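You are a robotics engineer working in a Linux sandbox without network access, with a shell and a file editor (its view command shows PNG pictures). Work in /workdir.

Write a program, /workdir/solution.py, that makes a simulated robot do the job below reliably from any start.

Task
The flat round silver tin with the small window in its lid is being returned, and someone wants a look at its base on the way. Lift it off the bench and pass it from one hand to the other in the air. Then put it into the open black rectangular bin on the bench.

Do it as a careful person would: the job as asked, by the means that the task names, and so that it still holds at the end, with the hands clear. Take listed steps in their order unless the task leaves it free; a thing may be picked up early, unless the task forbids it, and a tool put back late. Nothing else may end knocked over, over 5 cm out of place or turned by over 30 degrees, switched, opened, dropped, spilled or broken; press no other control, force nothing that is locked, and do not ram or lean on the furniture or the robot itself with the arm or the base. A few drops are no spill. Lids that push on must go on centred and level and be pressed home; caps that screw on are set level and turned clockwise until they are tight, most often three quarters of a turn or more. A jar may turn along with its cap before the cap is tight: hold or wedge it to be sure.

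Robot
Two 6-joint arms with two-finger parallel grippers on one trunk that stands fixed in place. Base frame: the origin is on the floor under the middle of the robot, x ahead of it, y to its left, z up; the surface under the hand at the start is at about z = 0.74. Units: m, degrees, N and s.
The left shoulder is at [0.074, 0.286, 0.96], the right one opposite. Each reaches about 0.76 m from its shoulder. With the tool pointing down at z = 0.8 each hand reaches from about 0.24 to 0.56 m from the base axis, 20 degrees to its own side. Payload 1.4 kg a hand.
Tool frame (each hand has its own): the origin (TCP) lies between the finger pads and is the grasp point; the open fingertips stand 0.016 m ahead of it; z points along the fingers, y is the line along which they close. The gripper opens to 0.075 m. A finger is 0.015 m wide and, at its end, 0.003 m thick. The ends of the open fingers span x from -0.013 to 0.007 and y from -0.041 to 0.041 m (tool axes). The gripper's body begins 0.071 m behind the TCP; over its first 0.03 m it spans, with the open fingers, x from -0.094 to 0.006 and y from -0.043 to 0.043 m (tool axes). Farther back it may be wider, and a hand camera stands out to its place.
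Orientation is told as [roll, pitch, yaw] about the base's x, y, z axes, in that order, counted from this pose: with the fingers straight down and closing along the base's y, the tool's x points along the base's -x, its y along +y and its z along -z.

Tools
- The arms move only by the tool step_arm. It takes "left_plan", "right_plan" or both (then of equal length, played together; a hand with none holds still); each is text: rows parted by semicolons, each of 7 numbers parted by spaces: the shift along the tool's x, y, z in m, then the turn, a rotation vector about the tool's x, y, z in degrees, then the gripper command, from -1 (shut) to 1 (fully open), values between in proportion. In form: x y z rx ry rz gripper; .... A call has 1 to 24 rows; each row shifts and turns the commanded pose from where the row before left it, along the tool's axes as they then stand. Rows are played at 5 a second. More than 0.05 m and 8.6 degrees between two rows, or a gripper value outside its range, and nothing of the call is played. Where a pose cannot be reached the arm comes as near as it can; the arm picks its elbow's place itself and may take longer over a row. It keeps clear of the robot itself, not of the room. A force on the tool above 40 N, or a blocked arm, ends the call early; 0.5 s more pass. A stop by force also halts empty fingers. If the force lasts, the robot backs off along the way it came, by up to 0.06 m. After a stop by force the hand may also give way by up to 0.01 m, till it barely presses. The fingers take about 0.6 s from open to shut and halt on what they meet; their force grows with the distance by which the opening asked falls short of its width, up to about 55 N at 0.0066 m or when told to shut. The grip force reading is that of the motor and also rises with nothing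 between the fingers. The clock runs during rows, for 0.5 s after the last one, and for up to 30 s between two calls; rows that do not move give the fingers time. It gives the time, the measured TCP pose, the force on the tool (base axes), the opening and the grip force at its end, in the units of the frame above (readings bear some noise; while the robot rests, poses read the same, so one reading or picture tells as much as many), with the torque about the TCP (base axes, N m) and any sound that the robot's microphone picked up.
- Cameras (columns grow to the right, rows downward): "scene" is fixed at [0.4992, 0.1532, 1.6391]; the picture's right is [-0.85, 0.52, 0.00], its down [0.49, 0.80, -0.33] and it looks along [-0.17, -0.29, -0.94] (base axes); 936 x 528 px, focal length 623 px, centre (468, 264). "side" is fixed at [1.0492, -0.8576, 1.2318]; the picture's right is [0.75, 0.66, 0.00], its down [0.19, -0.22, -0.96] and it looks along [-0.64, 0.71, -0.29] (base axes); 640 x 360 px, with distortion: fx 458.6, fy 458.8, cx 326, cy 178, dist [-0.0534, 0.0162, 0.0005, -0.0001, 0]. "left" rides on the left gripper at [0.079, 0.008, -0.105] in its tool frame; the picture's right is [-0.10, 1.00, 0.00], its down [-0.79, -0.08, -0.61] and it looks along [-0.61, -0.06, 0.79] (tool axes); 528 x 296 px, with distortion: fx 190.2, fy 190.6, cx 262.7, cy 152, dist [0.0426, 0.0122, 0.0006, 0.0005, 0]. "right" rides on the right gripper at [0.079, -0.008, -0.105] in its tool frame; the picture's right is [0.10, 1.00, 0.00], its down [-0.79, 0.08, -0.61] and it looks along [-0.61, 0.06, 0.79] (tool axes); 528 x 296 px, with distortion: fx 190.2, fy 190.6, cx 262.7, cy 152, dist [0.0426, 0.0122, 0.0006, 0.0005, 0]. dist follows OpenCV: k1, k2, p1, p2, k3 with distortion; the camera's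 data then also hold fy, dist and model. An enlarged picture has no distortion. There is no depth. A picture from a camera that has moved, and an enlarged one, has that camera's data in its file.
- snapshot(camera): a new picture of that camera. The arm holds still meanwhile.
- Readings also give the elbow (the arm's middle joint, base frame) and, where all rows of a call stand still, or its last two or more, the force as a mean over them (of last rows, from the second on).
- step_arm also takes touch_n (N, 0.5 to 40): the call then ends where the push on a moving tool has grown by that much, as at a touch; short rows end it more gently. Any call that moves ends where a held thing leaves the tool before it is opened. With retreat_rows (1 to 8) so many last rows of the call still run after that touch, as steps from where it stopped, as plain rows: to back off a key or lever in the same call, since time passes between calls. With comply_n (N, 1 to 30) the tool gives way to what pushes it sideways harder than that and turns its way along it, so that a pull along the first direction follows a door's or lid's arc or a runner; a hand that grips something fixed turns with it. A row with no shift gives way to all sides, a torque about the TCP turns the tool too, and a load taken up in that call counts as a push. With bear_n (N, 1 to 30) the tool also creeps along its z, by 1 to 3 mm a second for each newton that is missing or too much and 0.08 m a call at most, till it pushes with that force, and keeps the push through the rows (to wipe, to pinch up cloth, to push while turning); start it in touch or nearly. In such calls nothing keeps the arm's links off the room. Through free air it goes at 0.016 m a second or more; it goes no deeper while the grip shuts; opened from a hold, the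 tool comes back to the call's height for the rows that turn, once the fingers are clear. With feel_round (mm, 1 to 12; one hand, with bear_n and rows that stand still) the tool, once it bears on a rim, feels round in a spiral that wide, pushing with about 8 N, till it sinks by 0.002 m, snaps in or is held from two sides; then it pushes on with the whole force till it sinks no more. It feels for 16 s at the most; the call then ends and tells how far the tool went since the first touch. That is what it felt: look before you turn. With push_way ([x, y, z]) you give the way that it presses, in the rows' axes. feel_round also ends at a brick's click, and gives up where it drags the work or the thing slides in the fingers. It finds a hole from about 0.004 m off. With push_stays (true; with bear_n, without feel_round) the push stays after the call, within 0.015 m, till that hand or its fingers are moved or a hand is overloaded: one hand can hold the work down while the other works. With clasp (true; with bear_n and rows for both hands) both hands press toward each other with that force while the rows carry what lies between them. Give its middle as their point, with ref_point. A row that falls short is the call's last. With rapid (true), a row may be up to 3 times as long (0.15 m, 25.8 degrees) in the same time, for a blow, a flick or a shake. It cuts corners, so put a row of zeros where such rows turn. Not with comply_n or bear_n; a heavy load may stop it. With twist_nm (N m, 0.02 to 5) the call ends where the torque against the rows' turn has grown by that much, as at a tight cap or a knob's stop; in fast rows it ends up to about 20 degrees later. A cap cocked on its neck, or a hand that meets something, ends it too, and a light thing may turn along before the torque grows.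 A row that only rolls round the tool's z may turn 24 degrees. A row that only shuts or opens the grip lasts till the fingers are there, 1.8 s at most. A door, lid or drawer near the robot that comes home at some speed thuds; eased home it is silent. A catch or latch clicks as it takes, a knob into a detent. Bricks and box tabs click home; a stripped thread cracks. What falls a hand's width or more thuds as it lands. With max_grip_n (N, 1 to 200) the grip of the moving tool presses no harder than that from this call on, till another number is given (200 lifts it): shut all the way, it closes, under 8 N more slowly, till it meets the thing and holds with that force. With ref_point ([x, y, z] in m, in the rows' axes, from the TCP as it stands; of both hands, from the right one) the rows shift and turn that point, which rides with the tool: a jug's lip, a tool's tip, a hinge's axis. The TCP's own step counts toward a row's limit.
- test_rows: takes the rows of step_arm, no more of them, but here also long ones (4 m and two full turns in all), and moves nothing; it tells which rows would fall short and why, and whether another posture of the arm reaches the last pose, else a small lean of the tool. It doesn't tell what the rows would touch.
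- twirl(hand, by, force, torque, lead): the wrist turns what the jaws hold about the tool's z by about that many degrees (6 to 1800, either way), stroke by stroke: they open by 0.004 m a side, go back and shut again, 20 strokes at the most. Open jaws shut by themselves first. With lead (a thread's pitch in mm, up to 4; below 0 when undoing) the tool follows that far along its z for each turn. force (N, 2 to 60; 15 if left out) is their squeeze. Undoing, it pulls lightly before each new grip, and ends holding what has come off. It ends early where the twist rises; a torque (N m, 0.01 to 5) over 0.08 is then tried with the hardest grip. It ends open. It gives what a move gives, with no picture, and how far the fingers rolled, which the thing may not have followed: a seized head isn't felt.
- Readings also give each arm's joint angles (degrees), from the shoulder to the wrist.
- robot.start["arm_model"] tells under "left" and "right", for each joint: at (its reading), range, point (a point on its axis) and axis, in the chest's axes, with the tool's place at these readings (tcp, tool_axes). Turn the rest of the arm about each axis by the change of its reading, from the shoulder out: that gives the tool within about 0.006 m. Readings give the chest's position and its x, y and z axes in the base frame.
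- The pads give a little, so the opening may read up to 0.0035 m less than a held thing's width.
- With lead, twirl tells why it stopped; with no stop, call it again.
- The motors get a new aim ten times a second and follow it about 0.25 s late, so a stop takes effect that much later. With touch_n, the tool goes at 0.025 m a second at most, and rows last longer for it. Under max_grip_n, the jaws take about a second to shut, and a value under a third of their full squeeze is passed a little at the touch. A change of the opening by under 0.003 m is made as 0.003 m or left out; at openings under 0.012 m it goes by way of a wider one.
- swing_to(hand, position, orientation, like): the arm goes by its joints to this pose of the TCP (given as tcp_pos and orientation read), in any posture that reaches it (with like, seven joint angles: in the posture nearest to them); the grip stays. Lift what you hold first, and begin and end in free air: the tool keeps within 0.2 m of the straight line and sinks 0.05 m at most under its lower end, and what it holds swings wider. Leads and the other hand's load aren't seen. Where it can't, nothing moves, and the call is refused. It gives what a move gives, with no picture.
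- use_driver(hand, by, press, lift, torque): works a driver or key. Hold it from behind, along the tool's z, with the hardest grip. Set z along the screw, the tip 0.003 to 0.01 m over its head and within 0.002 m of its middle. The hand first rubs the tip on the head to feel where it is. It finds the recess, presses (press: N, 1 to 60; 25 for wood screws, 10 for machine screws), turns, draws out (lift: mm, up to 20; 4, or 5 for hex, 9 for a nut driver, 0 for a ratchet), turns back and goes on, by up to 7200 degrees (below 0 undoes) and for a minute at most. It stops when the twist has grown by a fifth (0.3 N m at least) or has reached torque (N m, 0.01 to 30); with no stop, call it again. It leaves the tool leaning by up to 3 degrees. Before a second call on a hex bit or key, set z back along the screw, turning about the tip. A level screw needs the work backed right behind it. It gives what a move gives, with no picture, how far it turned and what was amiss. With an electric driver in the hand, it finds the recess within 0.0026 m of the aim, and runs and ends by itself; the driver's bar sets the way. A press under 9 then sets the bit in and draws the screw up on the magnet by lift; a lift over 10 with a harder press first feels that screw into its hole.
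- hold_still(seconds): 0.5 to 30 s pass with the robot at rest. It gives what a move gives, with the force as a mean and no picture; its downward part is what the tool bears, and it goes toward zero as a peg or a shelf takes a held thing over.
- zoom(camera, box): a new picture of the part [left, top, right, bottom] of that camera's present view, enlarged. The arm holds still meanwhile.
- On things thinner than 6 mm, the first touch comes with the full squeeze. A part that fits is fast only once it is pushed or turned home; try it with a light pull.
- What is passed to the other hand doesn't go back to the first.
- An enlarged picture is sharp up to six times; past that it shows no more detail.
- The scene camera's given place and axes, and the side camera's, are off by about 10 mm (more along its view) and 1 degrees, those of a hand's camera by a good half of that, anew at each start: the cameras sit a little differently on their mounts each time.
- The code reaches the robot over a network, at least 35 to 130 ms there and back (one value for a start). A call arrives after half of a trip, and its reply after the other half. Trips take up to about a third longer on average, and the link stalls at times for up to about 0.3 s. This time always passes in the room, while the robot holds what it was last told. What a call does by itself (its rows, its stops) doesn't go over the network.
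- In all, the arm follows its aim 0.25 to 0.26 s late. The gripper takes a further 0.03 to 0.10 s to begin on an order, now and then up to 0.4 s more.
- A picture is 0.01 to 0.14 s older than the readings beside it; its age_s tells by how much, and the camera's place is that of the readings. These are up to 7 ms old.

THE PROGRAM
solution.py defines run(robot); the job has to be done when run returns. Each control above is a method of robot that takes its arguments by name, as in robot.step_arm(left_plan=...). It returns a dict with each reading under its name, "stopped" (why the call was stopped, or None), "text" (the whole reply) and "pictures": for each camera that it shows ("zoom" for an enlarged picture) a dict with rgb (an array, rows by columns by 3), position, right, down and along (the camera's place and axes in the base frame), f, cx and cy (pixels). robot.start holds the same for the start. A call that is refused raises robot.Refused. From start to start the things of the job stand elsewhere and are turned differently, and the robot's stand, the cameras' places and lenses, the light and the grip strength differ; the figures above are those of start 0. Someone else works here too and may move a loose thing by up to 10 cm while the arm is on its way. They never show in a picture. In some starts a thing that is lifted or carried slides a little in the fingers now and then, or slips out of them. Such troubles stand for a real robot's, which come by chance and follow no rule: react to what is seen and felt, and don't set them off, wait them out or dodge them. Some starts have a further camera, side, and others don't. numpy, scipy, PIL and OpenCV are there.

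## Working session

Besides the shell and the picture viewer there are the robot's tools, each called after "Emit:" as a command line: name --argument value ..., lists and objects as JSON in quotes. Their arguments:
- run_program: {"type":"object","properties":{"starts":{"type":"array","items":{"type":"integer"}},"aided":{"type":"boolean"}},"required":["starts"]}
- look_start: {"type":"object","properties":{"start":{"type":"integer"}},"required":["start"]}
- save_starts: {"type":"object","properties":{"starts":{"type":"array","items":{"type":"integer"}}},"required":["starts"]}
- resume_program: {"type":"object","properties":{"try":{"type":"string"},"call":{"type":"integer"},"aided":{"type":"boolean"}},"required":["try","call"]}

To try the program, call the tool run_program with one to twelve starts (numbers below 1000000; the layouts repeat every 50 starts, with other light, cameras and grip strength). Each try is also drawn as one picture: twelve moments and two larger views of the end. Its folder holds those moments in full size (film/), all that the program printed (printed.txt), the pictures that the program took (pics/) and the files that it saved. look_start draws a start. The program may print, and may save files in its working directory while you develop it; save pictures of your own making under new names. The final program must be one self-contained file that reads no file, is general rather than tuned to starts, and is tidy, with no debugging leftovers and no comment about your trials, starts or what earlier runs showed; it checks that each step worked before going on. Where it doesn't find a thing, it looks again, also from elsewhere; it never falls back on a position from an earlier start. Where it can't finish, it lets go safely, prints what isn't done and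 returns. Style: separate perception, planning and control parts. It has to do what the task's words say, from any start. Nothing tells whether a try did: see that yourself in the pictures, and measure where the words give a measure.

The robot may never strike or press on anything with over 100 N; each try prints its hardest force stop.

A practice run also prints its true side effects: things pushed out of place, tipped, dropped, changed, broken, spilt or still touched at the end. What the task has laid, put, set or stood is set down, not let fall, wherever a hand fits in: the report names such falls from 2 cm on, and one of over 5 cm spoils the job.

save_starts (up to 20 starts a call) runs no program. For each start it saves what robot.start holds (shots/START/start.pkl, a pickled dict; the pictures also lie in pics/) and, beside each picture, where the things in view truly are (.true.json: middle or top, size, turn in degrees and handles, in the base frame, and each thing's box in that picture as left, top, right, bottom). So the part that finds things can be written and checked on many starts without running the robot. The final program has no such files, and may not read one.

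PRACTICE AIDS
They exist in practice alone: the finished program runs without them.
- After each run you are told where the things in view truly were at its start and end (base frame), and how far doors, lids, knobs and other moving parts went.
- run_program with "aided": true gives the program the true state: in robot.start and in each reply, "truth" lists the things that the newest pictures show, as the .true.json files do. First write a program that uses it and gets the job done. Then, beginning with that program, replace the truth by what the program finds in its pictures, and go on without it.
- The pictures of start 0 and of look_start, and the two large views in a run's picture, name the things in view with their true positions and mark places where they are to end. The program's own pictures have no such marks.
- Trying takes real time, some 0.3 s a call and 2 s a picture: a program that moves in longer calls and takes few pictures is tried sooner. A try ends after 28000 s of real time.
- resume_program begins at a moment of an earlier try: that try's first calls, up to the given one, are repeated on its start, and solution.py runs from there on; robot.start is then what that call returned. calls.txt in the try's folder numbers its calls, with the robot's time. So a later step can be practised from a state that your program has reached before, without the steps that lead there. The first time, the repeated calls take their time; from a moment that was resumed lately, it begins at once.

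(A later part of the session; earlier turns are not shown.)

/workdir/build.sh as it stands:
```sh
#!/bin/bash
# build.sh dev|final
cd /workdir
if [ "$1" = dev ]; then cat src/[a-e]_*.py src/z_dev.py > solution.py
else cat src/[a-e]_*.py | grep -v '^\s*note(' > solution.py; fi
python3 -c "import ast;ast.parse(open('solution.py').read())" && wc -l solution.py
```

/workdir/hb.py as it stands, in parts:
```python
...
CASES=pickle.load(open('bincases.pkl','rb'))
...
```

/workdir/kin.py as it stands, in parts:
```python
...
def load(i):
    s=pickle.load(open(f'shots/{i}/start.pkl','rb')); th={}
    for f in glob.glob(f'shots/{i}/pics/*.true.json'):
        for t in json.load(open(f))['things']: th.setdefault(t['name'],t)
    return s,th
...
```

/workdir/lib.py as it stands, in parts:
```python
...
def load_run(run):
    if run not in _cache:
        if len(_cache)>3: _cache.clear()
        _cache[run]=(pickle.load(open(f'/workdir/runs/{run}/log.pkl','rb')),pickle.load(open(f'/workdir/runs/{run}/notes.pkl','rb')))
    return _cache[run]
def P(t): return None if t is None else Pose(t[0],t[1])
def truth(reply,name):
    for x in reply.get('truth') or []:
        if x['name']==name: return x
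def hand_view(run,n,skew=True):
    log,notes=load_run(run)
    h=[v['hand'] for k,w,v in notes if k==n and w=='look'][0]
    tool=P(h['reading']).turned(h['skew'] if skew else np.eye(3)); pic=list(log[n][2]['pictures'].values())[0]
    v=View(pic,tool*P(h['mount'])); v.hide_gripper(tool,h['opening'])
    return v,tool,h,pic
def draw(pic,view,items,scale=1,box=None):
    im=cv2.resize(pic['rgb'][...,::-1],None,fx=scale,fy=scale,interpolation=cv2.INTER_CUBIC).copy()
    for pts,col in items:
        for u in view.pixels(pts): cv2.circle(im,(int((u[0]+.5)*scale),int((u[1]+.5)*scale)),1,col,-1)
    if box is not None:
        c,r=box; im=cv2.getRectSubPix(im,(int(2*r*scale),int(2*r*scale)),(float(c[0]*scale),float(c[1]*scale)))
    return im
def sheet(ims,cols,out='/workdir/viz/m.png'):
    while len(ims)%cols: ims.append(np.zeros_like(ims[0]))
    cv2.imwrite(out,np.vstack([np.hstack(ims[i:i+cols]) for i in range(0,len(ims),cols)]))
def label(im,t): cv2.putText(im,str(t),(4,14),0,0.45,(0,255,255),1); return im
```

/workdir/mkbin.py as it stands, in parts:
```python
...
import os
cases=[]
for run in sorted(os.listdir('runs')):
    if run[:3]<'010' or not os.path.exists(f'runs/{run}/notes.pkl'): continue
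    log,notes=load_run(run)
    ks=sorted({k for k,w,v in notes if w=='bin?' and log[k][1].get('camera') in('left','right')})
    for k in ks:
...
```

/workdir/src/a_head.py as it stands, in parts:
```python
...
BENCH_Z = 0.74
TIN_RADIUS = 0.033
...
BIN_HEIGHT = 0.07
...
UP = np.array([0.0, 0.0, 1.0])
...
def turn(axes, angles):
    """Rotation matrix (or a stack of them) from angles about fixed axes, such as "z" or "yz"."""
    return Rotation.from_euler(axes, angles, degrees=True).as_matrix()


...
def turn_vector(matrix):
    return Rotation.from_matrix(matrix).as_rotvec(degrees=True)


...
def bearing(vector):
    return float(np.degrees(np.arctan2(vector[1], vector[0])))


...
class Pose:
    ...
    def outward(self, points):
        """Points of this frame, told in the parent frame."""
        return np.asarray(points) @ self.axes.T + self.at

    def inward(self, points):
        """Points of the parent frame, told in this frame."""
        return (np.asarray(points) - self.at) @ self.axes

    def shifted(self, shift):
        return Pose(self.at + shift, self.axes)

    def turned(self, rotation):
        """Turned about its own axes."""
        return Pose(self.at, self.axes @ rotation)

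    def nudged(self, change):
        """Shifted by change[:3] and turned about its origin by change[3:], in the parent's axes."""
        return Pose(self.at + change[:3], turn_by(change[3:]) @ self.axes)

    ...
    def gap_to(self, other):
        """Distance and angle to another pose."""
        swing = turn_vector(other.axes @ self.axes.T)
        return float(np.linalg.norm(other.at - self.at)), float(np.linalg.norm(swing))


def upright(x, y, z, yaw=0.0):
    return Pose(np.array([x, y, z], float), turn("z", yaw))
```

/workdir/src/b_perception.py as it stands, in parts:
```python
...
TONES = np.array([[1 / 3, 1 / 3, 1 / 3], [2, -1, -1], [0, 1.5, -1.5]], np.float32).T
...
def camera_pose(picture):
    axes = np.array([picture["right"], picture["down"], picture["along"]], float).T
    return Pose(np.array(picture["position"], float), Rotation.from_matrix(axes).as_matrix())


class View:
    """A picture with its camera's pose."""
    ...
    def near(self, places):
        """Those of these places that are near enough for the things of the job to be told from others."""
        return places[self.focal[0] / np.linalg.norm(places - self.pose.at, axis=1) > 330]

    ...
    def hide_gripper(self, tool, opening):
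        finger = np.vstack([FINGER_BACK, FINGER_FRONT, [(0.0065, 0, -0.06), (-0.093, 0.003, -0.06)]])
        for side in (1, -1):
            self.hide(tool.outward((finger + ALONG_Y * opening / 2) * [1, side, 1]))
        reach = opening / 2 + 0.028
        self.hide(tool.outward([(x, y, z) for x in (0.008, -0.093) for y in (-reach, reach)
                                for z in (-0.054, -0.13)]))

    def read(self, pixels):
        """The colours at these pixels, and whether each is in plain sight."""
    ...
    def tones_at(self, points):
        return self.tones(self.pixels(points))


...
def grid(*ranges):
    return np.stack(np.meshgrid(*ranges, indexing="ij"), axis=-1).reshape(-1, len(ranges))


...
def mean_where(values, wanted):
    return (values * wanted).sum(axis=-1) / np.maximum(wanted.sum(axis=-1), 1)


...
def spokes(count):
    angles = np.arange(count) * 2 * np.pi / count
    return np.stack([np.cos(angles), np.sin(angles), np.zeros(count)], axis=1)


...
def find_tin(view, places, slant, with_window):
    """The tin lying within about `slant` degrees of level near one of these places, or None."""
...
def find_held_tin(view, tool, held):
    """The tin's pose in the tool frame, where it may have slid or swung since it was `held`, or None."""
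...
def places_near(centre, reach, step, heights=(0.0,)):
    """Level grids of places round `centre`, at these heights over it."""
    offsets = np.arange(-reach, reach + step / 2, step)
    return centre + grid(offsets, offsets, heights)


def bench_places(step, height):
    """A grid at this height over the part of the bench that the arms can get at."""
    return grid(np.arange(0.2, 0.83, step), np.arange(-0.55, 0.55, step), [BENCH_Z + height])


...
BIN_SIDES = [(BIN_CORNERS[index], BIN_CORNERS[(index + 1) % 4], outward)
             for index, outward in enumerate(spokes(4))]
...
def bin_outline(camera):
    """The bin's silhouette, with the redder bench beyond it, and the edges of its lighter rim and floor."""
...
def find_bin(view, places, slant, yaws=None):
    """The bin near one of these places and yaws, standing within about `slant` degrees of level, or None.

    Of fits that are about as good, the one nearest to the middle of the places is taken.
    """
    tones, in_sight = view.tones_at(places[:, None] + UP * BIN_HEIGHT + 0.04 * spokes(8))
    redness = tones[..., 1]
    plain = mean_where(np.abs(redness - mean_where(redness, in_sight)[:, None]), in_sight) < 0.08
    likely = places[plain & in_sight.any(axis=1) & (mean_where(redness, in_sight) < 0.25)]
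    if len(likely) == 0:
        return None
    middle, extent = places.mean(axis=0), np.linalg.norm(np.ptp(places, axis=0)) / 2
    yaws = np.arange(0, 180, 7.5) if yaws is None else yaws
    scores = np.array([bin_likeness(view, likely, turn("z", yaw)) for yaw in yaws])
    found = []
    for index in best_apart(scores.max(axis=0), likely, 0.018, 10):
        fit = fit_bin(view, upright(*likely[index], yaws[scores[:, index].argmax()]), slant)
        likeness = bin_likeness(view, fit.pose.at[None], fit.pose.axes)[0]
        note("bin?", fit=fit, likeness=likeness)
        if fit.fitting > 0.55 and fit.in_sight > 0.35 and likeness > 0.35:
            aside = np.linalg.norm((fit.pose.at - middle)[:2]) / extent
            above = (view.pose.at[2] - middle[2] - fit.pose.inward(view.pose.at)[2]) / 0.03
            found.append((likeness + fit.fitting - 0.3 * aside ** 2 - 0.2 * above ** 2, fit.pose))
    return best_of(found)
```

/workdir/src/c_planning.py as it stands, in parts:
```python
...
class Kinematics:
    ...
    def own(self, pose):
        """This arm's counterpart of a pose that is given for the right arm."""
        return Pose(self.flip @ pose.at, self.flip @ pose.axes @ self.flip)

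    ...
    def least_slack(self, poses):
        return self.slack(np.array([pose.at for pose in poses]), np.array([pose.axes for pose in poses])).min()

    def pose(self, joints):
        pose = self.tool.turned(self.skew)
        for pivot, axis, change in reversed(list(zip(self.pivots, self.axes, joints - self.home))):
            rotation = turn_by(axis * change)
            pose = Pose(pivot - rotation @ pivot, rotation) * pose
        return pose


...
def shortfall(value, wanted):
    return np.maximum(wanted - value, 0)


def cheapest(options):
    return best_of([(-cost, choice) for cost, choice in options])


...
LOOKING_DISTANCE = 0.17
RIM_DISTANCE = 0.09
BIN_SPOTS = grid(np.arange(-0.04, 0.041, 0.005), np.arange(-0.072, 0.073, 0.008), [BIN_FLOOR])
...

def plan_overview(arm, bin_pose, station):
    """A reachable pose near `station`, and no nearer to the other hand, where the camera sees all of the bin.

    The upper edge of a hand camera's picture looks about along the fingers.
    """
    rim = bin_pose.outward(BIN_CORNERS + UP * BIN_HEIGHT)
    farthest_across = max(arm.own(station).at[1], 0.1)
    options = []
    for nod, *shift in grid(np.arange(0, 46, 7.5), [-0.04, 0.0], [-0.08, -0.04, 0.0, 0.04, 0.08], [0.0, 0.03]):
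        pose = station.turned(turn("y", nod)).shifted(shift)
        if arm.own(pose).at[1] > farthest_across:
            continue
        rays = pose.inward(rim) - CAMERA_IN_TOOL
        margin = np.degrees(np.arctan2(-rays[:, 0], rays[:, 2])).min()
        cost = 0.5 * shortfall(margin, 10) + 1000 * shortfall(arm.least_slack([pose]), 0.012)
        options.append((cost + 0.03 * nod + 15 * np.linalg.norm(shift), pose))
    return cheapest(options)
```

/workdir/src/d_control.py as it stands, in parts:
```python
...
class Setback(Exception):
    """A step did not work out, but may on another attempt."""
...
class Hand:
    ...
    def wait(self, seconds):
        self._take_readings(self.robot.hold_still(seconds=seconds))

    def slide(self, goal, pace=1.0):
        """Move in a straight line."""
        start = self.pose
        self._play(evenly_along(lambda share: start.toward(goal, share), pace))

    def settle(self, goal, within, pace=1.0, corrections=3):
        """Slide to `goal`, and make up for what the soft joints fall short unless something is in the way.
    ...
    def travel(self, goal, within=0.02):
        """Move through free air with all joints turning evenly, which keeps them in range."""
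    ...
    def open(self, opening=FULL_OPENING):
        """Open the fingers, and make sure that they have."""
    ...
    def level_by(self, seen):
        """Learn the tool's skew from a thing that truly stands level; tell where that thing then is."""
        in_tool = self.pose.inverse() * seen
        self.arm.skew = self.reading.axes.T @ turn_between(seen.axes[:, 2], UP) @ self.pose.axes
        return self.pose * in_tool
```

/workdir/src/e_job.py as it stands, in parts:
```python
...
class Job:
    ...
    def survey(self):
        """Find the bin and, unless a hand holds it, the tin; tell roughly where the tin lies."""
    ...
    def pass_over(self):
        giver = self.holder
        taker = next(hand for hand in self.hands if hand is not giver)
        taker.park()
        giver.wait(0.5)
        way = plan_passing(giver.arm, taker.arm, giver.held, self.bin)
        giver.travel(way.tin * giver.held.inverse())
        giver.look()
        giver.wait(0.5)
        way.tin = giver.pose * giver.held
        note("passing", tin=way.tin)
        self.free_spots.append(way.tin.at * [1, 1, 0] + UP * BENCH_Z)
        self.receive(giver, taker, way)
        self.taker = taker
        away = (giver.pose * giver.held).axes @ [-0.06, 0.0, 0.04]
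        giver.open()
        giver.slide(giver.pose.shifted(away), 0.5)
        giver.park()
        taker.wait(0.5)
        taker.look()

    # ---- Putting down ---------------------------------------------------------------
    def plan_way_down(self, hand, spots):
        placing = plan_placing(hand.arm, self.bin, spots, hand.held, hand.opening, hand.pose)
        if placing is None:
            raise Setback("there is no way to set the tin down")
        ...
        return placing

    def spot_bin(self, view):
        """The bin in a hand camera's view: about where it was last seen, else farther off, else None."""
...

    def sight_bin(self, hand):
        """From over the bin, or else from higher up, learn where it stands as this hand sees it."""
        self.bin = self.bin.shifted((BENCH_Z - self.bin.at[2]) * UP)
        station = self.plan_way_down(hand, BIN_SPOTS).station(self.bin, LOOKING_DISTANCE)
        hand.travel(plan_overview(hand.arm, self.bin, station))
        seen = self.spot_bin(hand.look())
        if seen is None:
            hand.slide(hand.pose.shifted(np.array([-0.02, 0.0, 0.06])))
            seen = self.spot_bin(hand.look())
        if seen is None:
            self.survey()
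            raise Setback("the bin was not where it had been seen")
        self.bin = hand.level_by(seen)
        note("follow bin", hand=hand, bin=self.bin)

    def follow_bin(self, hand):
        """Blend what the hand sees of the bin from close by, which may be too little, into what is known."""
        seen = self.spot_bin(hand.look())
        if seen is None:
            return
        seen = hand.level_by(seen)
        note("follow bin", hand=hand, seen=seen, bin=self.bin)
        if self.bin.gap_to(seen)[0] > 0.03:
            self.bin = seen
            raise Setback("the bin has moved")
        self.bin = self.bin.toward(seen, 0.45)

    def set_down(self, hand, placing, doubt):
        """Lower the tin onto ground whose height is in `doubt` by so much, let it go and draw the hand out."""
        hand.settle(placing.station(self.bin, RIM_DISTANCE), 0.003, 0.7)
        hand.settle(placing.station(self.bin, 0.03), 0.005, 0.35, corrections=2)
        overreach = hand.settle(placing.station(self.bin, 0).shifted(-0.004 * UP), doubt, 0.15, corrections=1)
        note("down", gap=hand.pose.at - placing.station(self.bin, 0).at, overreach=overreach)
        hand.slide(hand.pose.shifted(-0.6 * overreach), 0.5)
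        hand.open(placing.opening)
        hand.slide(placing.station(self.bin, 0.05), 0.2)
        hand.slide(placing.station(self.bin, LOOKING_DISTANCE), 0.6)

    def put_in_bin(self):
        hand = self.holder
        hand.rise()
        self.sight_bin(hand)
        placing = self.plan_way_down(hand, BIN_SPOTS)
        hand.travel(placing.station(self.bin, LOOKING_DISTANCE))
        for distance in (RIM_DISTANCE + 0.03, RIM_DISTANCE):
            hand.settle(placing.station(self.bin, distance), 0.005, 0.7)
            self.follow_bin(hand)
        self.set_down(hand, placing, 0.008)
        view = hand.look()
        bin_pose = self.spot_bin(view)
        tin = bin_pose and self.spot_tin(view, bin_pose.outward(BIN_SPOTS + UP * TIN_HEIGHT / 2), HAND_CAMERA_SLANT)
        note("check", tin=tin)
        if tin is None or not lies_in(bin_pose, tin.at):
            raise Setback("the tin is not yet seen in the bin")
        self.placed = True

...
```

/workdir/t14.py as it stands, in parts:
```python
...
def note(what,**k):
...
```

```bash
cd /workdir && cat > t62.py <<'EOF'
from hb import *
import json
def cast_of(rgb,k=0.025,prior=0.2,dark=0):
    col=cv2.GaussianBlur(rgb.astype(np.float32),(0,0),0.8)+15
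    t=np.log(cv2.resize(col,None,fx=.25,fy=.25,interpolation=cv2.INTER_AREA).reshape(-1,3))@TONES
    t=t[(t[:,0]>np.log(15+dark))&(t[:,0]<np.log(245))]
    e=np.linspace(-.505,.505,102); c=(e[1:]+e[:-1])/2
    H=np.histogram2d(t[:,1],t[:,2],[e,e])[0]
    H=cv2.GaussianBlur(H,(0,0),k/.01)*np.exp(-(c[:,None]**2+(1.7*c[None])**2)/2/prior**2)
    i,j=np.unravel_index(H.argmax(),H.shape); return np.array([c[i],c[j]])
def tone(v,pts):
    t,s=v.tones_at(pts); return np.array([mean_where(t[:,1],s),mean_where(t[:,2],s)])
S=[]
for c in CASES[::2]:
    v=View(c['pic'],P(c['tool'])*P(c['mount'])); v.hide_gripper(P(c['tool']),c['opening']); S.append(('hand-bin',c['pic']['rgb'],tone(v,P(c['ref']).outward(UP*BIN_HEIGHT+0.04*spokes(8)))))
for i in sorted(os.listdir('shots'),key=int):
    st=pickle.load(open(f'shots/{i}/start.pkl','rb'))
    for cam in('scene','side'):
        if cam not in st['pictures']: continue
        f=glob.glob(f'shots/{i}/pics/*{cam}.true.json'); th=[x for x in json.load(open(f[0]))['things'] if x['name']=='returns bin']
        if not th: continue
        p=st['pictures'][cam]; v=View(p,camera_pose(p)); S.append((cam,p['rgb'],tone(v,upright(*th[0]['centre'][:2],.74,th[0]['yaw']).outward(UP*BIN_HEIGHT+0.04*spokes(8)))))
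for run in sorted(os.listdir('runs')):
    if run[:3] not in('017','027','033'): continue
    log,notes=load_run(run)
    for what in('size up','line up'):
      for k,w,x in [n for n in notes if n[1]==what][:1]:
        k=max(kk for kk,ww,_ in notes if ww=='look' and kk<=k)
        v,tool,h,pic=hand_view(run,k); f=[y for kk,ww,y in notes if kk==k and ww=='tin?']; f=P(max(f,key=lambda y:y['likeness']+y['fit'][3])['fit'])
        S.append((what,pic['rgb'],tone(v,f.outward(.025*spokes(16)+UP*.0125))))
np.set_printoptions(precision=3)
for kw in (dict(),dict(dark=30),dict(dark=30,k=.04),dict(dark=30,prior=.14),dict(dark=50)):
    print(kw)
    for kind in('hand-bin','scene','side','size up','line up'):
        T=np.array([s[2] for s in S if s[0]==kind]); C=np.array([cast_of(s[1],**kw) for s in S if s[0]==kind]); D=T-C
        print('  ',kind,len(T),'raw',T.mean(0),T.std(0),'left',D.mean(0),D.std(0),'worst',np.sort(np.abs(D).sum(1))[-3:])
EOF
python3 t62.py
```

```text
{}
   hand-bin 134 raw [0.051 0.01 ] [0.071 0.046] left [0.011 0.001] [0.036 0.02 ] worst [0.156 0.164 0.227]
   scene 51 raw [0.059 0.014] [0.081 0.048] left [ 0.006 -0.004] [0.019 0.013] worst [0.078 0.092 0.102]
   side 51 raw [0.053 0.006] [0.092 0.051] left [-0.001 -0.012] [0.029 0.019] worst [0.083 0.084 0.086]
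   size up 36 raw [0.017 0.012] [0.09  0.042] left [-0.004  0.006] [0.052 0.025] worst [0.151 0.189 0.206]
   line up 36 raw [0.021 0.011] [0.098 0.047] left [-0.01   0.002] [0.065 0.029] worst [0.153 0.229 0.255]
{'dark': 30}
   hand-bin 134 raw [0.051 0.01 ] [0.071 0.046] left [0.019 0.004] [0.042 0.023] worst [0.183 0.227 0.235]
   scene 51 raw [0.059 0.014] [0.081 0.048] left [ 0.006 -0.005] [0.019 0.013] worst [0.078 0.092 0.102]
   side 51 raw [0.053 0.006] [0.092 0.051] left [ 0.003 -0.01 ] [0.032 0.019] worst [0.084 0.086 0.094]
   size up 36 raw [0.017 0.012] [0.09  0.042] left [0.006 0.011] [0.055 0.027] worst [0.151 0.189 0.206]
   line up 36 raw [0.021 0.011] [0.098 0.047] left [0.004 0.008] [0.065 0.029] worst [0.153 0.229 0.255]
{'dark': 30, 'k': 0.04}
   hand-bin 134 raw [0.051 0.01 ] [0.071 0.046] left [0.015 0.003] [0.036 0.02 ] worst [0.173 0.217 0.225]
   scene 51 raw [0.059 0.014] [0.081 0.048] left [-0.    -0.005] [0.053 0.02 ] worst [0.082 0.082 0.469]
   side 51 raw [0.053 0.006] [0.092 0.051] left [-0.002 -0.011] [0.024 0.018] worst [0.069 0.084 0.136]
   size up 36 raw [0.017 0.012] [0.09  0.042] left [-0.004  0.006] [0.052 0.024] worst [0.151 0.189 0.246]
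   line up 36 raw [0.021 0.011] [0.098 0.047] left [-0.009  0.002] [0.062 0.028] worst [0.193 0.229 0.275]
{'dark': 30, 'prior': 0.14}
   hand-bin 134 raw [0.051 0.01 ] [0.071 0.046] left [0.024 0.006] [0.049 0.027] worst [0.235 0.241 0.249]
   scene 51 raw [0.059 0.014] [0.081 0.048] left [ 0.002 -0.005] [0.051 0.02 ] worst [0.092 0.102 0.439]
   side 51 raw [0.053 0.006] [0.092 0.051] left [ 0.005 -0.009] [0.034 0.024] worst [0.084 0.087 0.206]
   size up 36 raw [0.017 0.012] [0.09  0.042] left [-0.     0.009] [0.066 0.028] worst [0.206 0.209 0.316]
   line up 36 raw [0.021 0.011] [0.098 0.047] left [0.008 0.01 ] [0.065 0.029] worst [0.153 0.239 0.255]
{'dark': 50}
   hand-bin 134 raw [0.051 0.01 ] [0.071 0.046] left [0.043 0.017] [0.045 0.025] worst [0.241 0.247 0.249]
   scene 51 raw [0.059 0.014] [0.081 0.048] left [ 0.008 -0.004] [0.021 0.015] worst [0.078 0.092 0.102]
   side 51 raw [0.053 0.006] [0.092 0.051] left [ 0.006 -0.01 ] [0.038 0.025] worst [0.094 0.097 0.206]
   size up 36 raw [0.017 0.012] [0.09  0.042] left [0.014 0.016] [0.066 0.027] worst [0.189 0.206 0.316]
   line up 36 raw [0.021 0.011] [0.098 0.047] left [0.015 0.014] [0.067 0.029] worst [0.176 0.229 0.255]
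```

```bash
cd /workdir && sed -i 's/(mean_where(redness, in_sight) < 0.25)\]/(mean_where(redness, in_sight) < 0.45)]/' src/b_perception.py && sed -i 's/axis=1) < 0.08$/&/' src/b_perception.py && cat > mkall.py <<'EOF'
from lib import *
import os
S=[]
for run in sorted(os.listdir('runs')):
    if run[:3] not in('017','027','028','033'): continue
    log,notes=load_run(run)
    k=[k for k,w,x in notes if w=='survey'][0]
    pic=list(log[k][2]['pictures'].values())[0]
    S.append(dict(kind='scene',run=run,k=k,pic=pic,tin=truth(log[k][2],'desiccant tin'),bin=truth(log[k][2],'returns bin')))
    def look(k): return [v['hand'] for kk,w,v in notes if kk==k and w=='look'][0]
    for what in('size up','line up'):
        for k,w,x in [n for n in notes if n[1]==what][:1]:
            k=max(kk for kk,ww,_ in notes if ww=='look' and kk<=k)
            f=[y for kk,ww,y in notes if kk==k and ww=='tin?']; f=max(f,key=lambda y:y['likeness']+y['fit'][3])
            S.append(dict(kind=what,run=run,k=k,pic=list(log[k][2]['pictures'].values())[0],hand=look(k),ref=f['fit'][:2],score=f['likeness']+f['fit'][3]))
    for k,w,x in [n for n in notes if n[1]=='held' and n[2]['held']][:5:2]:
        S.append(dict(kind='held',run=run,k=k,pic=list(log[k][2]['pictures'].values())[0],hand=look(k),ref=x['held'],was=x['was']))
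pickle.dump(S,open('allcases.pkl','wb')); print(len(S))
EOF
python3 mkall.py; cat > t63.py <<'EOF'
import os
os.environ['OMP_NUM_THREADS']='1'; os.environ['OPENBLAS_NUM_THREADS']='1'
import lib
from lib import *
import multiprocessing as mp
S=pickle.load(open('allcases.pkl','rb'))
N=[]; lib.note=lambda w,**k: N.append((w,k))
def tinted(pic,have,want):
    d=np.array(want)-have
    g=np.exp(np.linalg.solve(TONES.T.astype(float),[0,*d]))
    return {**pic,'rgb':np.clip((pic['rgb']+15.)*g-15,0,255).astype(np.uint8)}
def tone(v,pts):
    t,s=v.tones_at(pts); return np.array([mean_where(t[:,1],s),mean_where(t[:,2],s)])
def hv(s,pic):
    h=s['hand']; tool=P(h['reading']).turned(h['skew']); v=View(pic,tool*P(h['mount'])); v.hide_gripper(tool,h['opening']); return v,tool
def one(a):
    i,want=a; s=S[i]; N.clear()
    if s['kind']=='scene':
        v=View(s['pic'],camera_pose(s['pic'])); b=upright(*s['bin']['centre'][:2],.74,s['bin']['yaw'])
        pic=tinted(s['pic'],tone(v,b.outward(UP*.07+.04*spokes(8))),want); v=View(pic,v.pose); t0=time.time()
        fb=find_bin(v,v.near(bench_places(.01,0)),1.0); dt=time.time()-t0; N.clear(); ft=find_tin(v,v.near(bench_places(.005,.0125)),1.0,True)
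        sc=sorted([k['likeness']+k['fit'].fitting for w,k in N])[::-1]
        return i,fb is not None and np.linalg.norm((fb.at-b.at)[:2])<.05,ft is not None and np.linalg.norm((ft.at-s['tin']['centre'])[:2])<.05,sc[0],dt
    v,tool=hv(s,s['pic'])
    if s['kind']=='held':
        r=tool*P(s['ref']); cam=r.inward(v.pose.at); wall=TIN_RADIUS*turn('z',bearing(cam)+np.arange(-50,51,12.5)[:,None])[...,0]
        v,tool=hv(s,tinted(s['pic'],tone(v,r.outward(wall)),want)); f=find_held_tin(v,tool,P(s['was']))
        return i,True,f is not None and np.linalg.norm(f.at-s['ref'][0])<.005,max(k['score'] for w,k in N if w=='body?'),0
    r=P(s['ref']); v,tool=hv(s,tinted(s['pic'],tone(v,r.outward(.025*spokes(16)+UP*.0125)),want))
    f=find_tin(v,places_near(r.at*[1,1,0]+[.01,.01,.7525],.13,.005,(-.03,-.015,0,.015,.03)) if s['kind']=='size up' else places_near(r.at+.004,.02,.004),5.0,True)
    return i,True,f is not None and np.linalg.norm(f.at-r.at)<.01,max(k['likeness']+k['fit'].fitting for w,k in N),0
if __name__=='__main__':
  for want in ((0.05,0),(.33,.15),(-.25,-.13)):
    with mp.Pool(2) as p: R=p.map(one,[(i,want) for i in range(len(S))],chunksize=3)
    for kind in('scene','size up','line up','held'):
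        r=[x for x in R if S[x[0]]['kind']==kind]
        print(want,kind,len(r),'bin bad',[S[x[0]]['run'] for x in r if not x[1]],'tin bad',[S[x[0]]['run'][4:] for x in r if not x[2]],'scores',np.round(np.sort([x[3] for x in r])[[0,1,2,len(r)//2]],2).tolist(),'%.1fs'%np.mean([x[4] for x in r]),flush=True)
EOF
time python3 t63.py
```

```text
252
(0.05, 0) scene 42 bin bad [] tin bad [] scores [1.69, 1.79, 1.84, 1.95] 0.7s
(0.05, 0) size up 42 bin bad [] tin bad [] scores [1.42, 1.57, 1.73, 1.88] 0.0s
(0.05, 0) line up 42 bin bad [] tin bad [] scores [1.58, 1.7, 1.72, 1.86] 0.0s
(0.05, 0) held 126 bin bad [] tin bad [] scores [0.93, 0.99, 1.0, 1.33] 0.0s
(0.33, 0.15) scene 42 bin bad [] tin bad [] scores [1.61, 1.66, 1.72, 1.84] 0.6s
(0.33, 0.15) size up 42 bin bad [] tin bad [] scores [1.32, 1.47, 1.6, 1.76] 0.0s
(0.33, 0.15) line up 42 bin bad [] tin bad [] scores [1.47, 1.57, 1.62, 1.74] 0.0s
(0.33, 0.15) held 126 bin bad [] tin bad [] scores [0.81, 0.83, 0.84, 1.19] 0.0s
(-0.25, -0.13) scene 42 bin bad [] tin bad [] scores [1.62, 1.68, 1.72, 1.84] 0.8s
(-0.25, -0.13) size up 42 bin bad [] tin bad [] scores [1.35, 1.49, 1.62, 1.79] 0.0s
(-0.25, -0.13) line up 42 bin bad [] tin bad [] scores [1.5, 1.6, 1.65, 1.76] 0.0s
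(-0.25, -0.13) held 126 bin bad [] tin bad [] scores [0.81, 0.85, 0.86, 1.22] 0.0s
real	1m53.180s
user	3m34.070s
sys	0m7.215s
```

```bash
cd /workdir && sed -i "s/^cases=\[\]/cases=pickle.load(open('bincases.pkl','rb')); done={c['run'] for c in cases}/; s/if run\[:3\]<'010' or/if run in done or run[:3]<'033' or/" mkbin.py && sed -i "s/ks=sorted({k for k,w,v in notes if w=='bin?' and log\[k\]\[1\].get('camera') in('left','right')})/ks=sorted({k for k,w,v in notes if w=='bin?' and log[k][1].get('camera') in('left','right')})[:4]/" mkbin.py && python3 mkbin.py
```

```text
033_start601 43 left h 223 lean 7 tilt 7.7 err [ -0.7 -10.8  -1.9] sight 0.61 fit 0.88 like 0.78
033_start601 47 left h 148 lean -24 tilt 12.6 err [4.1 4.6 3.2] sight 0.57 fit 0.85 like 0.62
033_start601 49 left h 117 lean -26 tilt 12.0 err [1.2 1.2 3.9] sight 0.52 fit 0.87 like 0.49
033_start655 45 left h 187 lean -12 tilt 5.8 err [-1.3 -1.9  4.8] sight 0.59 fit 0.84 like 0.73
033_start655 48 left h 149 lean -25 tilt 5.0 err [-0.7 -2.1  0. ] sight 0.63 fit 0.72 like 0.61
033_start655 50 left h 117 lean -24 tilt 5.0 err [-0.8 -1.4  0.4] sight 0.61 fit 0.77 like 0.62
033_start662 56 left h 185 lean 7 tilt 0.9 err [-0.   4.3 -1.4] sight 0.63 fit 0.62 like 0.79
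033_start662 60 left h 131 lean -21 tilt 2.8 err [-0.2  0.1  1.1] sight 0.64 fit 0.81 like 0.57
033_start662 62 left h 109 lean -18 tilt 2.9 err [-0.2  0.3  0.7] sight 0.57 fit 0.75 like 0.60
033_start666 45 left h 196 lean -5 tilt 3.5 err [ 2.5 -1.6  3.6] sight 0.70 fit 0.89 like 0.95
033_start666 50 left h 147 lean -16 tilt 2.7 err [ 0.9 -1.2  0.7] sight 0.75 fit 0.70 like 0.71
033_start666 55 left h 120 lean -15 tilt 2.5 err [-0.1 -0.2 -0.7] sight 0.71 fit 0.72 like 0.79
033_start669 92 left h 185 lean 1 tilt 1.7 err [-2.7  1.9  0.8] sight 0.70 fit 0.75 like 0.84
033_start669 96 left h 153 lean -18 tilt 1.3 err [-1.  -0.9  0. ] sight 0.74 fit 0.71 like 0.71
033_start669 99 left h 124 lean -18 tilt 1.0 err [-4.   0.  -3.1] sight 0.71 fit 0.65 like 0.76
033_start673 46 left h 199 lean 7 tilt 1.6 err [ 0.9  1.4 -1.9] sight 0.70 fit 0.84 like 0.90
033_start673 52 left h 195 lean 6 tilt 1.4 err [ 0.1  1.7 -1.5] sight 0.70 fit 0.82 like 0.88
033_start673 58 left h 189 lean 5 tilt 1.2 err [ 0.   0.  -1.3] sight 0.66 fit 0.81 like 0.80
033_start673 60 left h 242 lean 6 tilt 0.9 err [ 0.6 -1.5 -1.1] sight 0.76 fit 0.87 like 0.89
033_start674 46 left h 186 lean -5 tilt 2.9 err [-0.7  1.8  6.4] sight 0.61 fit 0.75 like 0.81
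033_start674 50 left h 146 lean -19 tilt 2.8 err [-0.9 -2.4 -1. ] sight 0.64 fit 0.72 like 0.49
033_start674 52 left h 116 lean -19 tilt 3.6 err [0.5 0.7 1.1] sight 0.60 fit 0.79 like 0.60
033_start682 51 left h 191 lean 7 tilt 2.6 err [-1.  -1.3  1. ] sight 0.58 fit 0.82 like 0.78
033_start682 55 left h 149 lean -20 tilt 2.9 err [-0.2  1.8  1.1] sight 0.71 fit 0.82 like 0.76
033_start682 57 left h 121 lean -20 tilt 3.1 err [0.3 2.2 1.4] sight 0.68 fit 0.74 like 0.75
033_start685 51 left h 195 lean 6 tilt 4.5 err [-4.8  1.1 18.3] sight 0.69 fit 0.77 like 0.85
033_start685 55 left h 134 lean -23 tilt 2.1 err [ 1.7 -0.4  0.2] sight 0.73 fit 0.80 like 0.77
033_start685 57 left h 115 lean -23 tilt 2.1 err [ 1.9 -0.7 -0.3] sight 0.75 fit 0.80 like 0.76
033_start687 43 left h 189 lean 1 tilt 1.7 err [-1.6  0.1  0.2] sight 0.72 fit 0.81 like 0.95
033_start687 47 left h 152 lean -20 tilt 1.5 err [-1.   5.1  0.2] sight 0.69 fit 0.72 like 0.74
033_start687 49 left h 123 lean -20 tilt 1.7 err [ 0.1 -1.1  1.1] sight 0.65 fit 0.70 like 0.67
033_start688 65 left h 191 lean 16 tilt 3.4 err [-1.5 -0.2 -1.8] sight 0.63 fit 0.75 like 0.73
033_start688 69 left h 163 lean -7 tilt 3.8 err [-2.9  8.8 -4.4] sight 0.75 fit 0.76 like 0.73
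033_start688 71 left h 126 lean -7 tilt 3.6 err [-0.7  6.8 -1.4] sight 0.74 fit 0.70 like 0.85
033_start690 73 left h 197 lean 3 tilt 7.3 err [1.5 0.2 2.4] sight 0.47 fit 0.87 like 0.51
033_start690 77 left h 145 lean -6 tilt 6.3 err [-0.1  0.8  0.1] sight 0.68 fit 0.79 like 0.73
033_start690 80 left h 121 lean -6 tilt 6.4 err [-0.3  0.7  0.5] sight 0.67 fit 0.79 like 0.66
```

```bash
cd /workdir && for r in runs/033_*; do echo $r; grep "follow bin\|## down" $r/dev.txt | sed 's/hand=(\([^z]*\)z[^)]*)/\1/; s/z\[[^]]*\]//g; s/  */ /g' | cut -c1-170; done
```

```text
runs/033_start601
## follow bin [417.8 68.8 950.7] skew [ 6.2 4.9 -2. ] bin=([440.1 135.7 716.6] yaw 111)
## follow bin [446. 119.1 879.4] skew [10.8 5.4 -4.3] seen=([448.6 143.5 719.1] yaw 110) bin=([440.1 135.7 716.6] yaw 111)
## follow bin [457.8 126.2 851.4] skew [10.3 5.3 -4. ] seen=([443. 146.4 719.6] yaw 109) bin=([444. 139.2 717.7] yaw 111)
## down gap=[ 2.3 -0.8 1.8] overreach=[-2.3 0.8 -5.8]
runs/033_start655
## follow bin [505.5 129.1 946.8] skew [-3. 4.7 -2.6] bin=([595.8 83.4 745.4] yaw -1)
## follow bin [559.4 79.8 912.1] skew [-2.4 3.9 -2.3] seen=([596.1 77.2 753.5] yaw 0) bin=([595.8 83.4 745.4] yaw -1)
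## follow bin [564. 70.4 880.1] skew [-2.4 3.9 -2.4] seen=([596.2 76.2 752.4] yaw 0) bin=([595.9 80.6 749.1] yaw -1)
## down gap=[2.4 0.8 2.6] overreach=[-2.4 -0.8 -6.6]
runs/033_start662
## follow bin [485.7 81. 948.4] skew [-1.7 2.4 -1.6] bin=([520.4 99.7 732.3] yaw 38)
## follow bin [499.2 78.6 895.3] skew [-2.8 0.2 0.6] seen=([522.4 100.2 746.8] yaw 38) bin=([520.4 99.7 732.3] yaw 38)
## follow bin [509.8 78.5 873.6] skew [-3. 0.2 0.7] seen=([522.9 100.2 747.2] yaw 38) bin=([521.3 99.9 738.8] yaw 38)
## down gap=[ 8.5 -3.7 6.8] overreach=[-12.4 6.1 -19.6]
runs/033_start666
## follow bin [484.6 71.3 949.4] skew [-1.8 -2.4 1.6] bin=([561.9 -23.7 739.1] yaw 156)
## follow bin [529.4 -14.8 897.9] skew [-1.4 -2.1 1.2] seen=([559.7 -27.8 739.6] yaw 157) bin=([561.9 -23.7 739.1] yaw 156)
## follow bin [533.1 -25.8 870.8] skew [-1.3 -2. 1.1] seen=([560.1 -28. 741.2] yaw 157) bin=([561. -25.6 739.3] yaw 157)
## down gap=[ 0.4 -0.3 0.8] overreach=[-0.4 0.3 -4.8]
runs/033_start669
## follow bin [521.6 102.6 951.8] skew [-1.6 -0. -0. ] bin=([578.1 95.8 741.8] yaw 19)
## follow bin [542.9 93. 915.2] skew [-1.2 -0.4 0.1] seen=([580.2 90.9 742.6] yaw 19) bin=([578.1 95.8 741.8] yaw 19)
## follow bin [555.4 83.2 887.1] skew [-2.2 -0.5 0.6] seen=([578.7 93.9 743.5] yaw 19) bin=([579. 93.6 742.2] yaw 19)
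## down gap=[1.7 0.7 0. ] overreach=[-1.7 -0.7 -4. ]
runs/033_start673
## down gap=[ 7.6 -9.4 12.7] overreach=[ -7.6 9.4 -16.7]
runs/033_start674
## follow bin [459.1 61.7 945.5] skew [-2.6 1. -0.4] bin=([548.3 57.4 742.2] yaw 177)
## follow bin [510.4 49.5 905.9] skew [-3.7 1.9 -0.6] seen=([538.7 51.1 748.3] yaw 177) bin=([548.3 57.4 742.2] yaw 177)
## follow bin [514.1 38.4 876.9] skew [-3.5 0.4 0.4] seen=([546.3 50.8 749.2] yaw 177) bin=([544. 54.6 744.9] yaw 177)
## down gap=[ 7.1 -3. 3.3] overreach=[-11.2 3.7 -15.1]
runs/033_start682
## follow bin [398.9 133.3 948.5] skew [-0.9 2. -1.5] bin=([436.6 89.8 741.3] yaw 168)
## follow bin [408.4 114.5 906.1] skew [-1.9 1.1 -0.4] seen=([443.3 91.5 741. ] yaw 167) bin=([436.6 89.8 741.3] yaw 168)
## follow bin [417.4 106.7 878. ] skew [-2.1 2.2 -1.1] seen=([437.6 92. 741.5] yaw 166) bin=([439.6 90.5 741.2] yaw 167)
## down gap=[ 1.7 -1.7 1.1] overreach=[-1.7 1.7 -5.1]
runs/033_start685
## follow bin [382.2 93.7 946. ] skew [ 1. 3.5 -2.2] bin=([418.2 128.8 721.2] yaw 60)
## follow bin [407.8 98.8 886.1] skew [ 0.9 2. -1.2] seen=([420. 131.4 738.8] yaw 59) bin=([418.2 128.8 721.2] yaw 60)
## follow bin [416. 99.6 866.3] skew [ 1.3 1.3 -1. ] seen=([421.8 133.7 739.3] yaw 60) bin=([419. 129.9 729.1] yaw 60)
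## down gap=[ 8.7 -3.5 2.9] overreach=[-14.3 6.9 -14.5]
runs/033_start687
## follow bin [358.2 170.7 947.3] skew [-1. 1.2 -0.8] bin=([406.8 156.6 741.1] yaw 5)
## follow bin [374. 155.9 906.2] skew [-1.1 0.9 -0.6] seen=([406.7 159.5 739.7] yaw 5) bin=([406.8 156.6 741.1] yaw 5)
## follow bin [383.8 150.1 877.1] skew [-0.9 0.9 -0.7] seen=([407.1 158.9 740. ] yaw 5) bin=([406.8 157.9 740.5] yaw 5)
## down gap=[-0. -0.4 -2.7] overreach=[ 0. 0.4 -1.3]
runs/033_start688
## follow bin [392.8 129. 944.7] skew [ 1. -2.5 2.2] bin=([432.7 133.5 743.2] yaw 0)
## follow bin [407.4 125.5 911.2] skew [-0.1 -2.9 2.6] seen=([431.1 141.9 736.6] yaw -2) bin=([432.7 133.5 743.2] yaw 0)
## follow bin [411.7 123.6 878.9] skew [-0.2 -2.7 2.5] seen=([430.5 141.2 736.4] yaw -2) bin=([432. 137.3 740.2] yaw -1)
## down gap=[ 1.3 -0.7 -0.7] overreach=[-1.3 0.7 -3.3]
runs/033_start690
## follow bin [406.8 49. 949.6] skew [-3.4 5.1 -3.8] bin=([474.6 21.8 740.2] yaw 130)
## follow bin [457. 25.6 900.6] skew [-2.5 4.7 -3.5] seen=([477.3 22.1 745.4] yaw 130) bin=([474.6 21.8 740.2] yaw 130)
## follow bin [453.3 15.8 875.9] skew [-2.3 4.7 -3.6] seen=([477.5 21.7 744.1] yaw 130) bin=([475.8 21.9 742.5] yaw 130)
## down gap=[ 1.7 -2.4 1. ] overreach=[ -5.2 4.3 -14.2]
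```

```bash
cd /workdir && cat > t58.py <<'EOF'
from hb import *
names=sys.argv[1:]
ims=[]
for n in names:
    c=[c for c in CASES if '%s:%d'%(c['run'][1:3]+c['run'][9:],c['k'])==n][0]
    v=View(c['pic'],P(c['tool'])*P(c['mount'])); r=P(c['ref'])
    ims.append(label(draw(c['pic'],v,[(r.outward(bin_outline(r.inward(v.pose.at)).points),(0,255,0))],1.5),n))
sheet(ims,2,'viz/m.png')
EOF
python3 t58.py 33685:51 33662:56 33601:43 33674:46 33690:73 33688:69
```

```text
(no output)
```

View /workdir/viz/m.png

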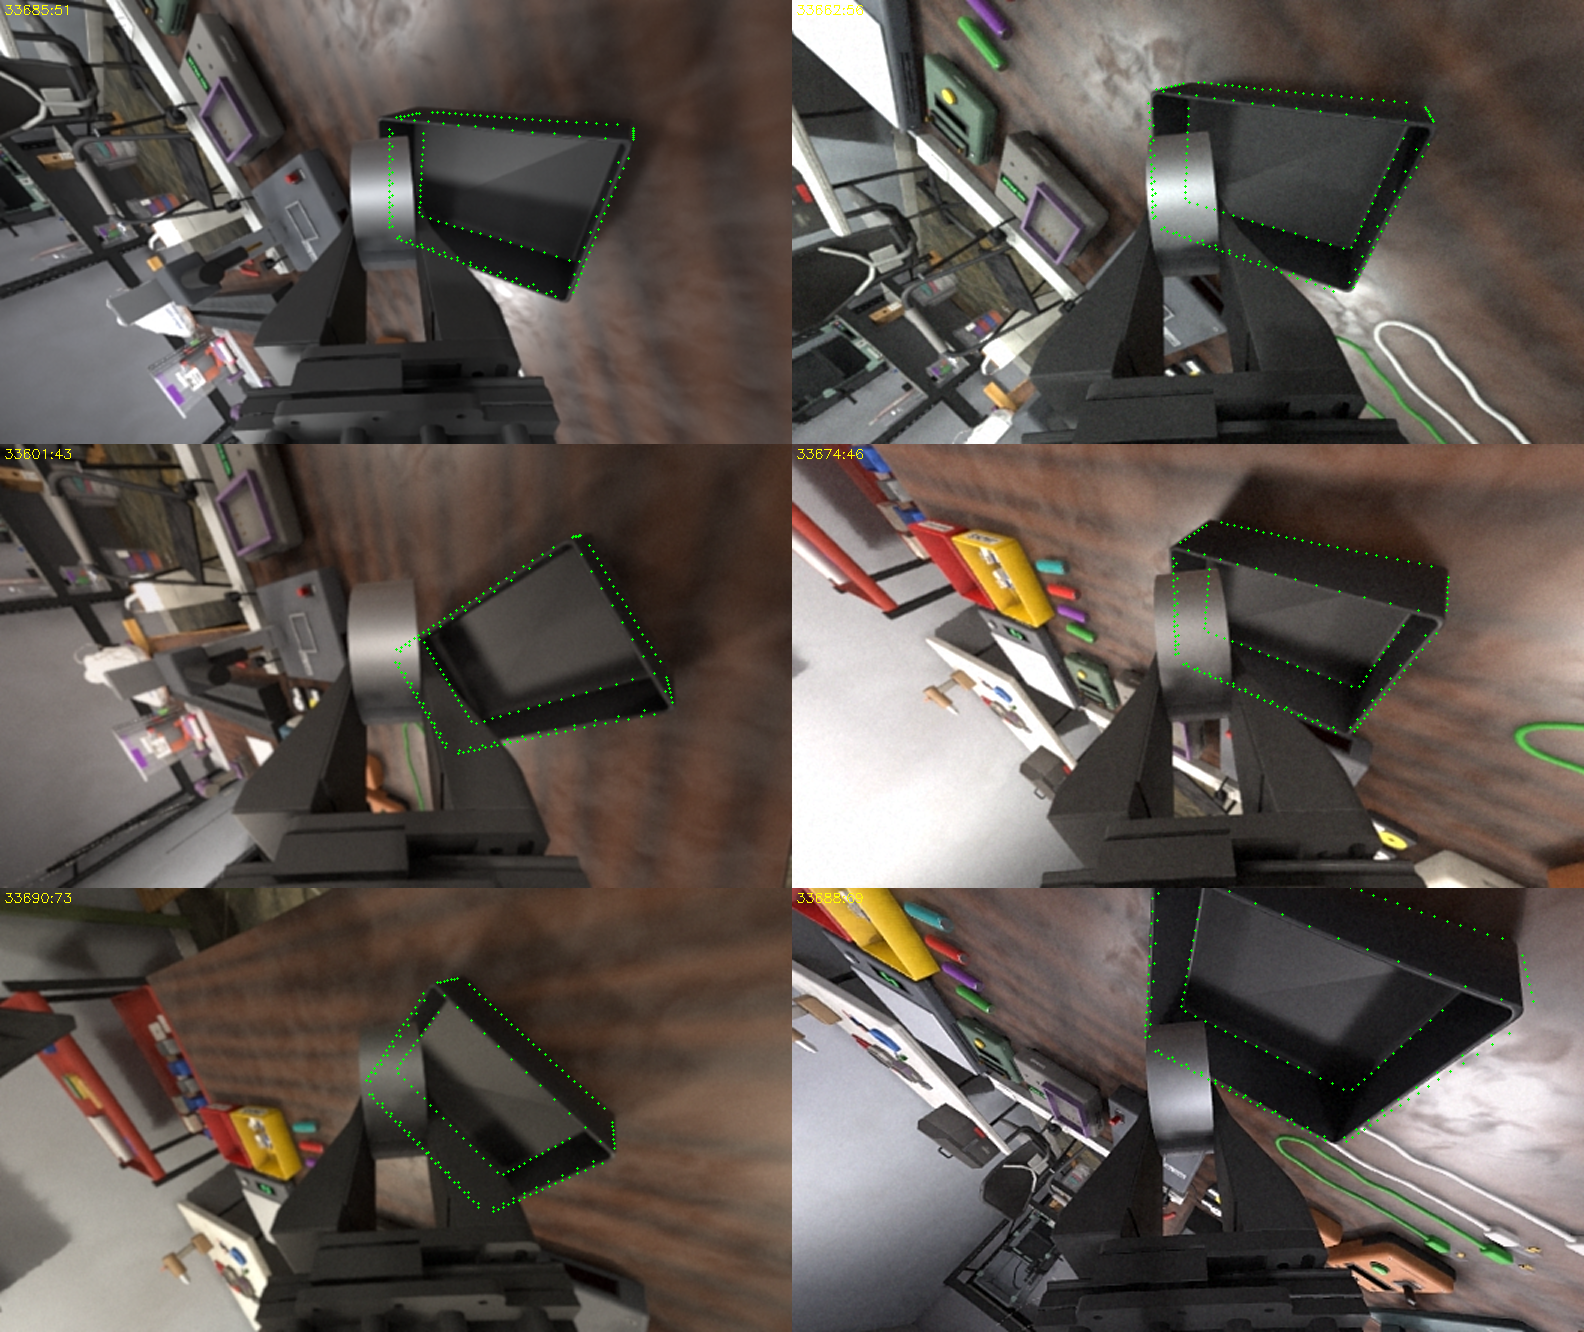

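```bash
cd /workdir && python3 - <<'EOF'
p='/workdir/src/c_planning.py'; s=open(p).read()
i=s.index('def plan_overview')
s=s[:i]+'''def plan_overview(arm, bin_pose, station, in_sight):
    """A reachable pose near `station`, and no nearer to the other hand, with the bin well in the camera's sight.

    `in_sight` tells of points in the tool frame whether the camera sees them past the fingers and the tin.
    """
    rim = np.vstack([np.linspace(start, end, 6, endpoint=False) for start, end, _ in BIN_SIDES])
    surroundings = bin_pose.outward(np.vstack([scale * rim for scale in (1.0, 1.25, 1.5)]) + UP * BIN_HEIGHT)
    farthest_across = max(arm.own(station).at[1], 0.1)
    options = []
    for change in grid([-0.04, 0.0], [-0.08, -0.04, 0.0, 0.04, 0.08], [0.0, 0.04], range(-24, 25, 8), range(0, 41, 10)):
        shift, swing = change[:3], change[3:]
        pose = station.turned(turn("xy", swing)).shifted(shift)
        if arm.own(pose).at[1] <= farthest_across:
            cost = (20 * (1 - in_sight(pose.inward(surroundings)).mean()) + 15 * np.linalg.norm(shift)
                    + 0.04 * np.linalg.norm(swing) + 2000 * shortfall(arm.least_slack([pose]), 0.012))
            options.append((cost, pose))
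    return cheapest(options)
'''
open(p,'w').write(s)
p='/workdir/src/e_job.py'; s=open(p).read()
i=s.index('    def sight_bin'); j=s.index('    def set_down')
s=s[:i]+'''    def sight_bin(self, hand):
        """From where all of the bin is in sight, or else from higher up, learn where it stands for this hand."""
        self.bin = self.bin.shifted((BENCH_Z - self.bin.at[2]) * UP)
        view, tool = hand.look(), hand.pose
        station = self.plan_way_down(hand, BIN_SPOTS).station(self.bin, LOOKING_DISTANCE)
        hand.travel(plan_overview(hand.arm, self.bin, station, lambda points: view.tones_at(tool.outward(points))[1]))
        seen = self.spot_bin(hand.look())
        if seen is None:
            hand.slide(hand.pose.shifted(np.array([-0.02, 0.0, 0.06])))
            seen = self.spot_bin(hand.look())
        if seen is None:
            self.survey()
            raise Setback("the bin was not where it had been seen")
        self.bin = hand.level_by(seen)
        note("follow bin", hand=hand, bin=self.bin)

    def close_in(self, hand, placing):
        """Come down to just over the rim, looking on the way; no single look decides where the bin stands."""
        sightings = [self.bin]
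        for distance in (RIM_DISTANCE + 0.05, RIM_DISTANCE + 0.025, RIM_DISTANCE):
            hand.settle(placing.station(self.bin, distance), 0.005, 0.7)
            seen = self.spot_bin(hand.look())
            if seen is None:
                continue
            if self.bin.gap_to(seen)[0] > 0.04:
                raise Setback("the bin is not where it was a moment ago")
            sightings.append(hand.level_by(seen))
            self.bin = median_pose(sightings)
            note("follow bin", hand=hand, seen=sightings[-1], bin=self.bin)

'''+s[j:]
old=s[s.index('        for distance in (RIM_DISTANCE + 0.03, RIM_DISTANCE):'):s.index('        self.set_down(hand, placing, 0.008)')]
s=s.replace(old,'        self.close_in(hand, placing)\n')
s=s.replace('''        taker.wait(0.5)
        taker.look()
''','''        taker.wait(0.5)
''')
open(p,'w').write(s)
p='/workdir/src/a_head.py'; s=open(p).read()
s+='''

def median_pose(poses):
    """The middle one of poses that lie near each other, taken for each shift and turn by itself."""
    first = poses[0]
    changes = [np.r_[pose.at - first.at, turn_vector(pose.axes @ first.axes.T)] for pose in poses]
    return first.nudged(np.median(changes, axis=0))
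'''
open(p,'w').write(s)
EOF
tail -12 src/a_head.py; sed -n '/def put_in_bin/,/self.placed = True/p' src/e_job.py; ./build.sh dev
```

```text
        return float(np.linalg.norm(other.at - self.at)), float(np.linalg.norm(swing))


def upright(x, y, z, yaw=0.0):
    return Pose(np.array([x, y, z], float), turn("z", yaw))


def median_pose(poses):
    """The middle one of poses that lie near each other, taken for each shift and turn by itself."""
    first = poses[0]
    changes = [np.r_[pose.at - first.at, turn_vector(pose.axes @ first.axes.T)] for pose in poses]
    return first.nudged(np.median(changes, axis=0))
    def put_in_bin(self):
        hand = self.holder
        hand.rise()
        self.sight_bin(hand)
        placing = self.plan_way_down(hand, BIN_SPOTS)
        hand.travel(placing.station(self.bin, LOOKING_DISTANCE))
        self.close_in(hand, placing)
        self.set_down(hand, placing, 0.008)
        view = hand.look()
        bin_pose = self.spot_bin(view)
        tin = bin_pose and self.spot_tin(view, bin_pose.outward(BIN_SPOTS + UP * TIN_HEIGHT / 2), HAND_CAMERA_SLANT)
        note("check", tin=tin)
        if tin is None or not lies_in(bin_pose, tin.at):
            raise Setback("the tin is not yet seen in the bin")
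        self.placed = True
1501 solution.py
```

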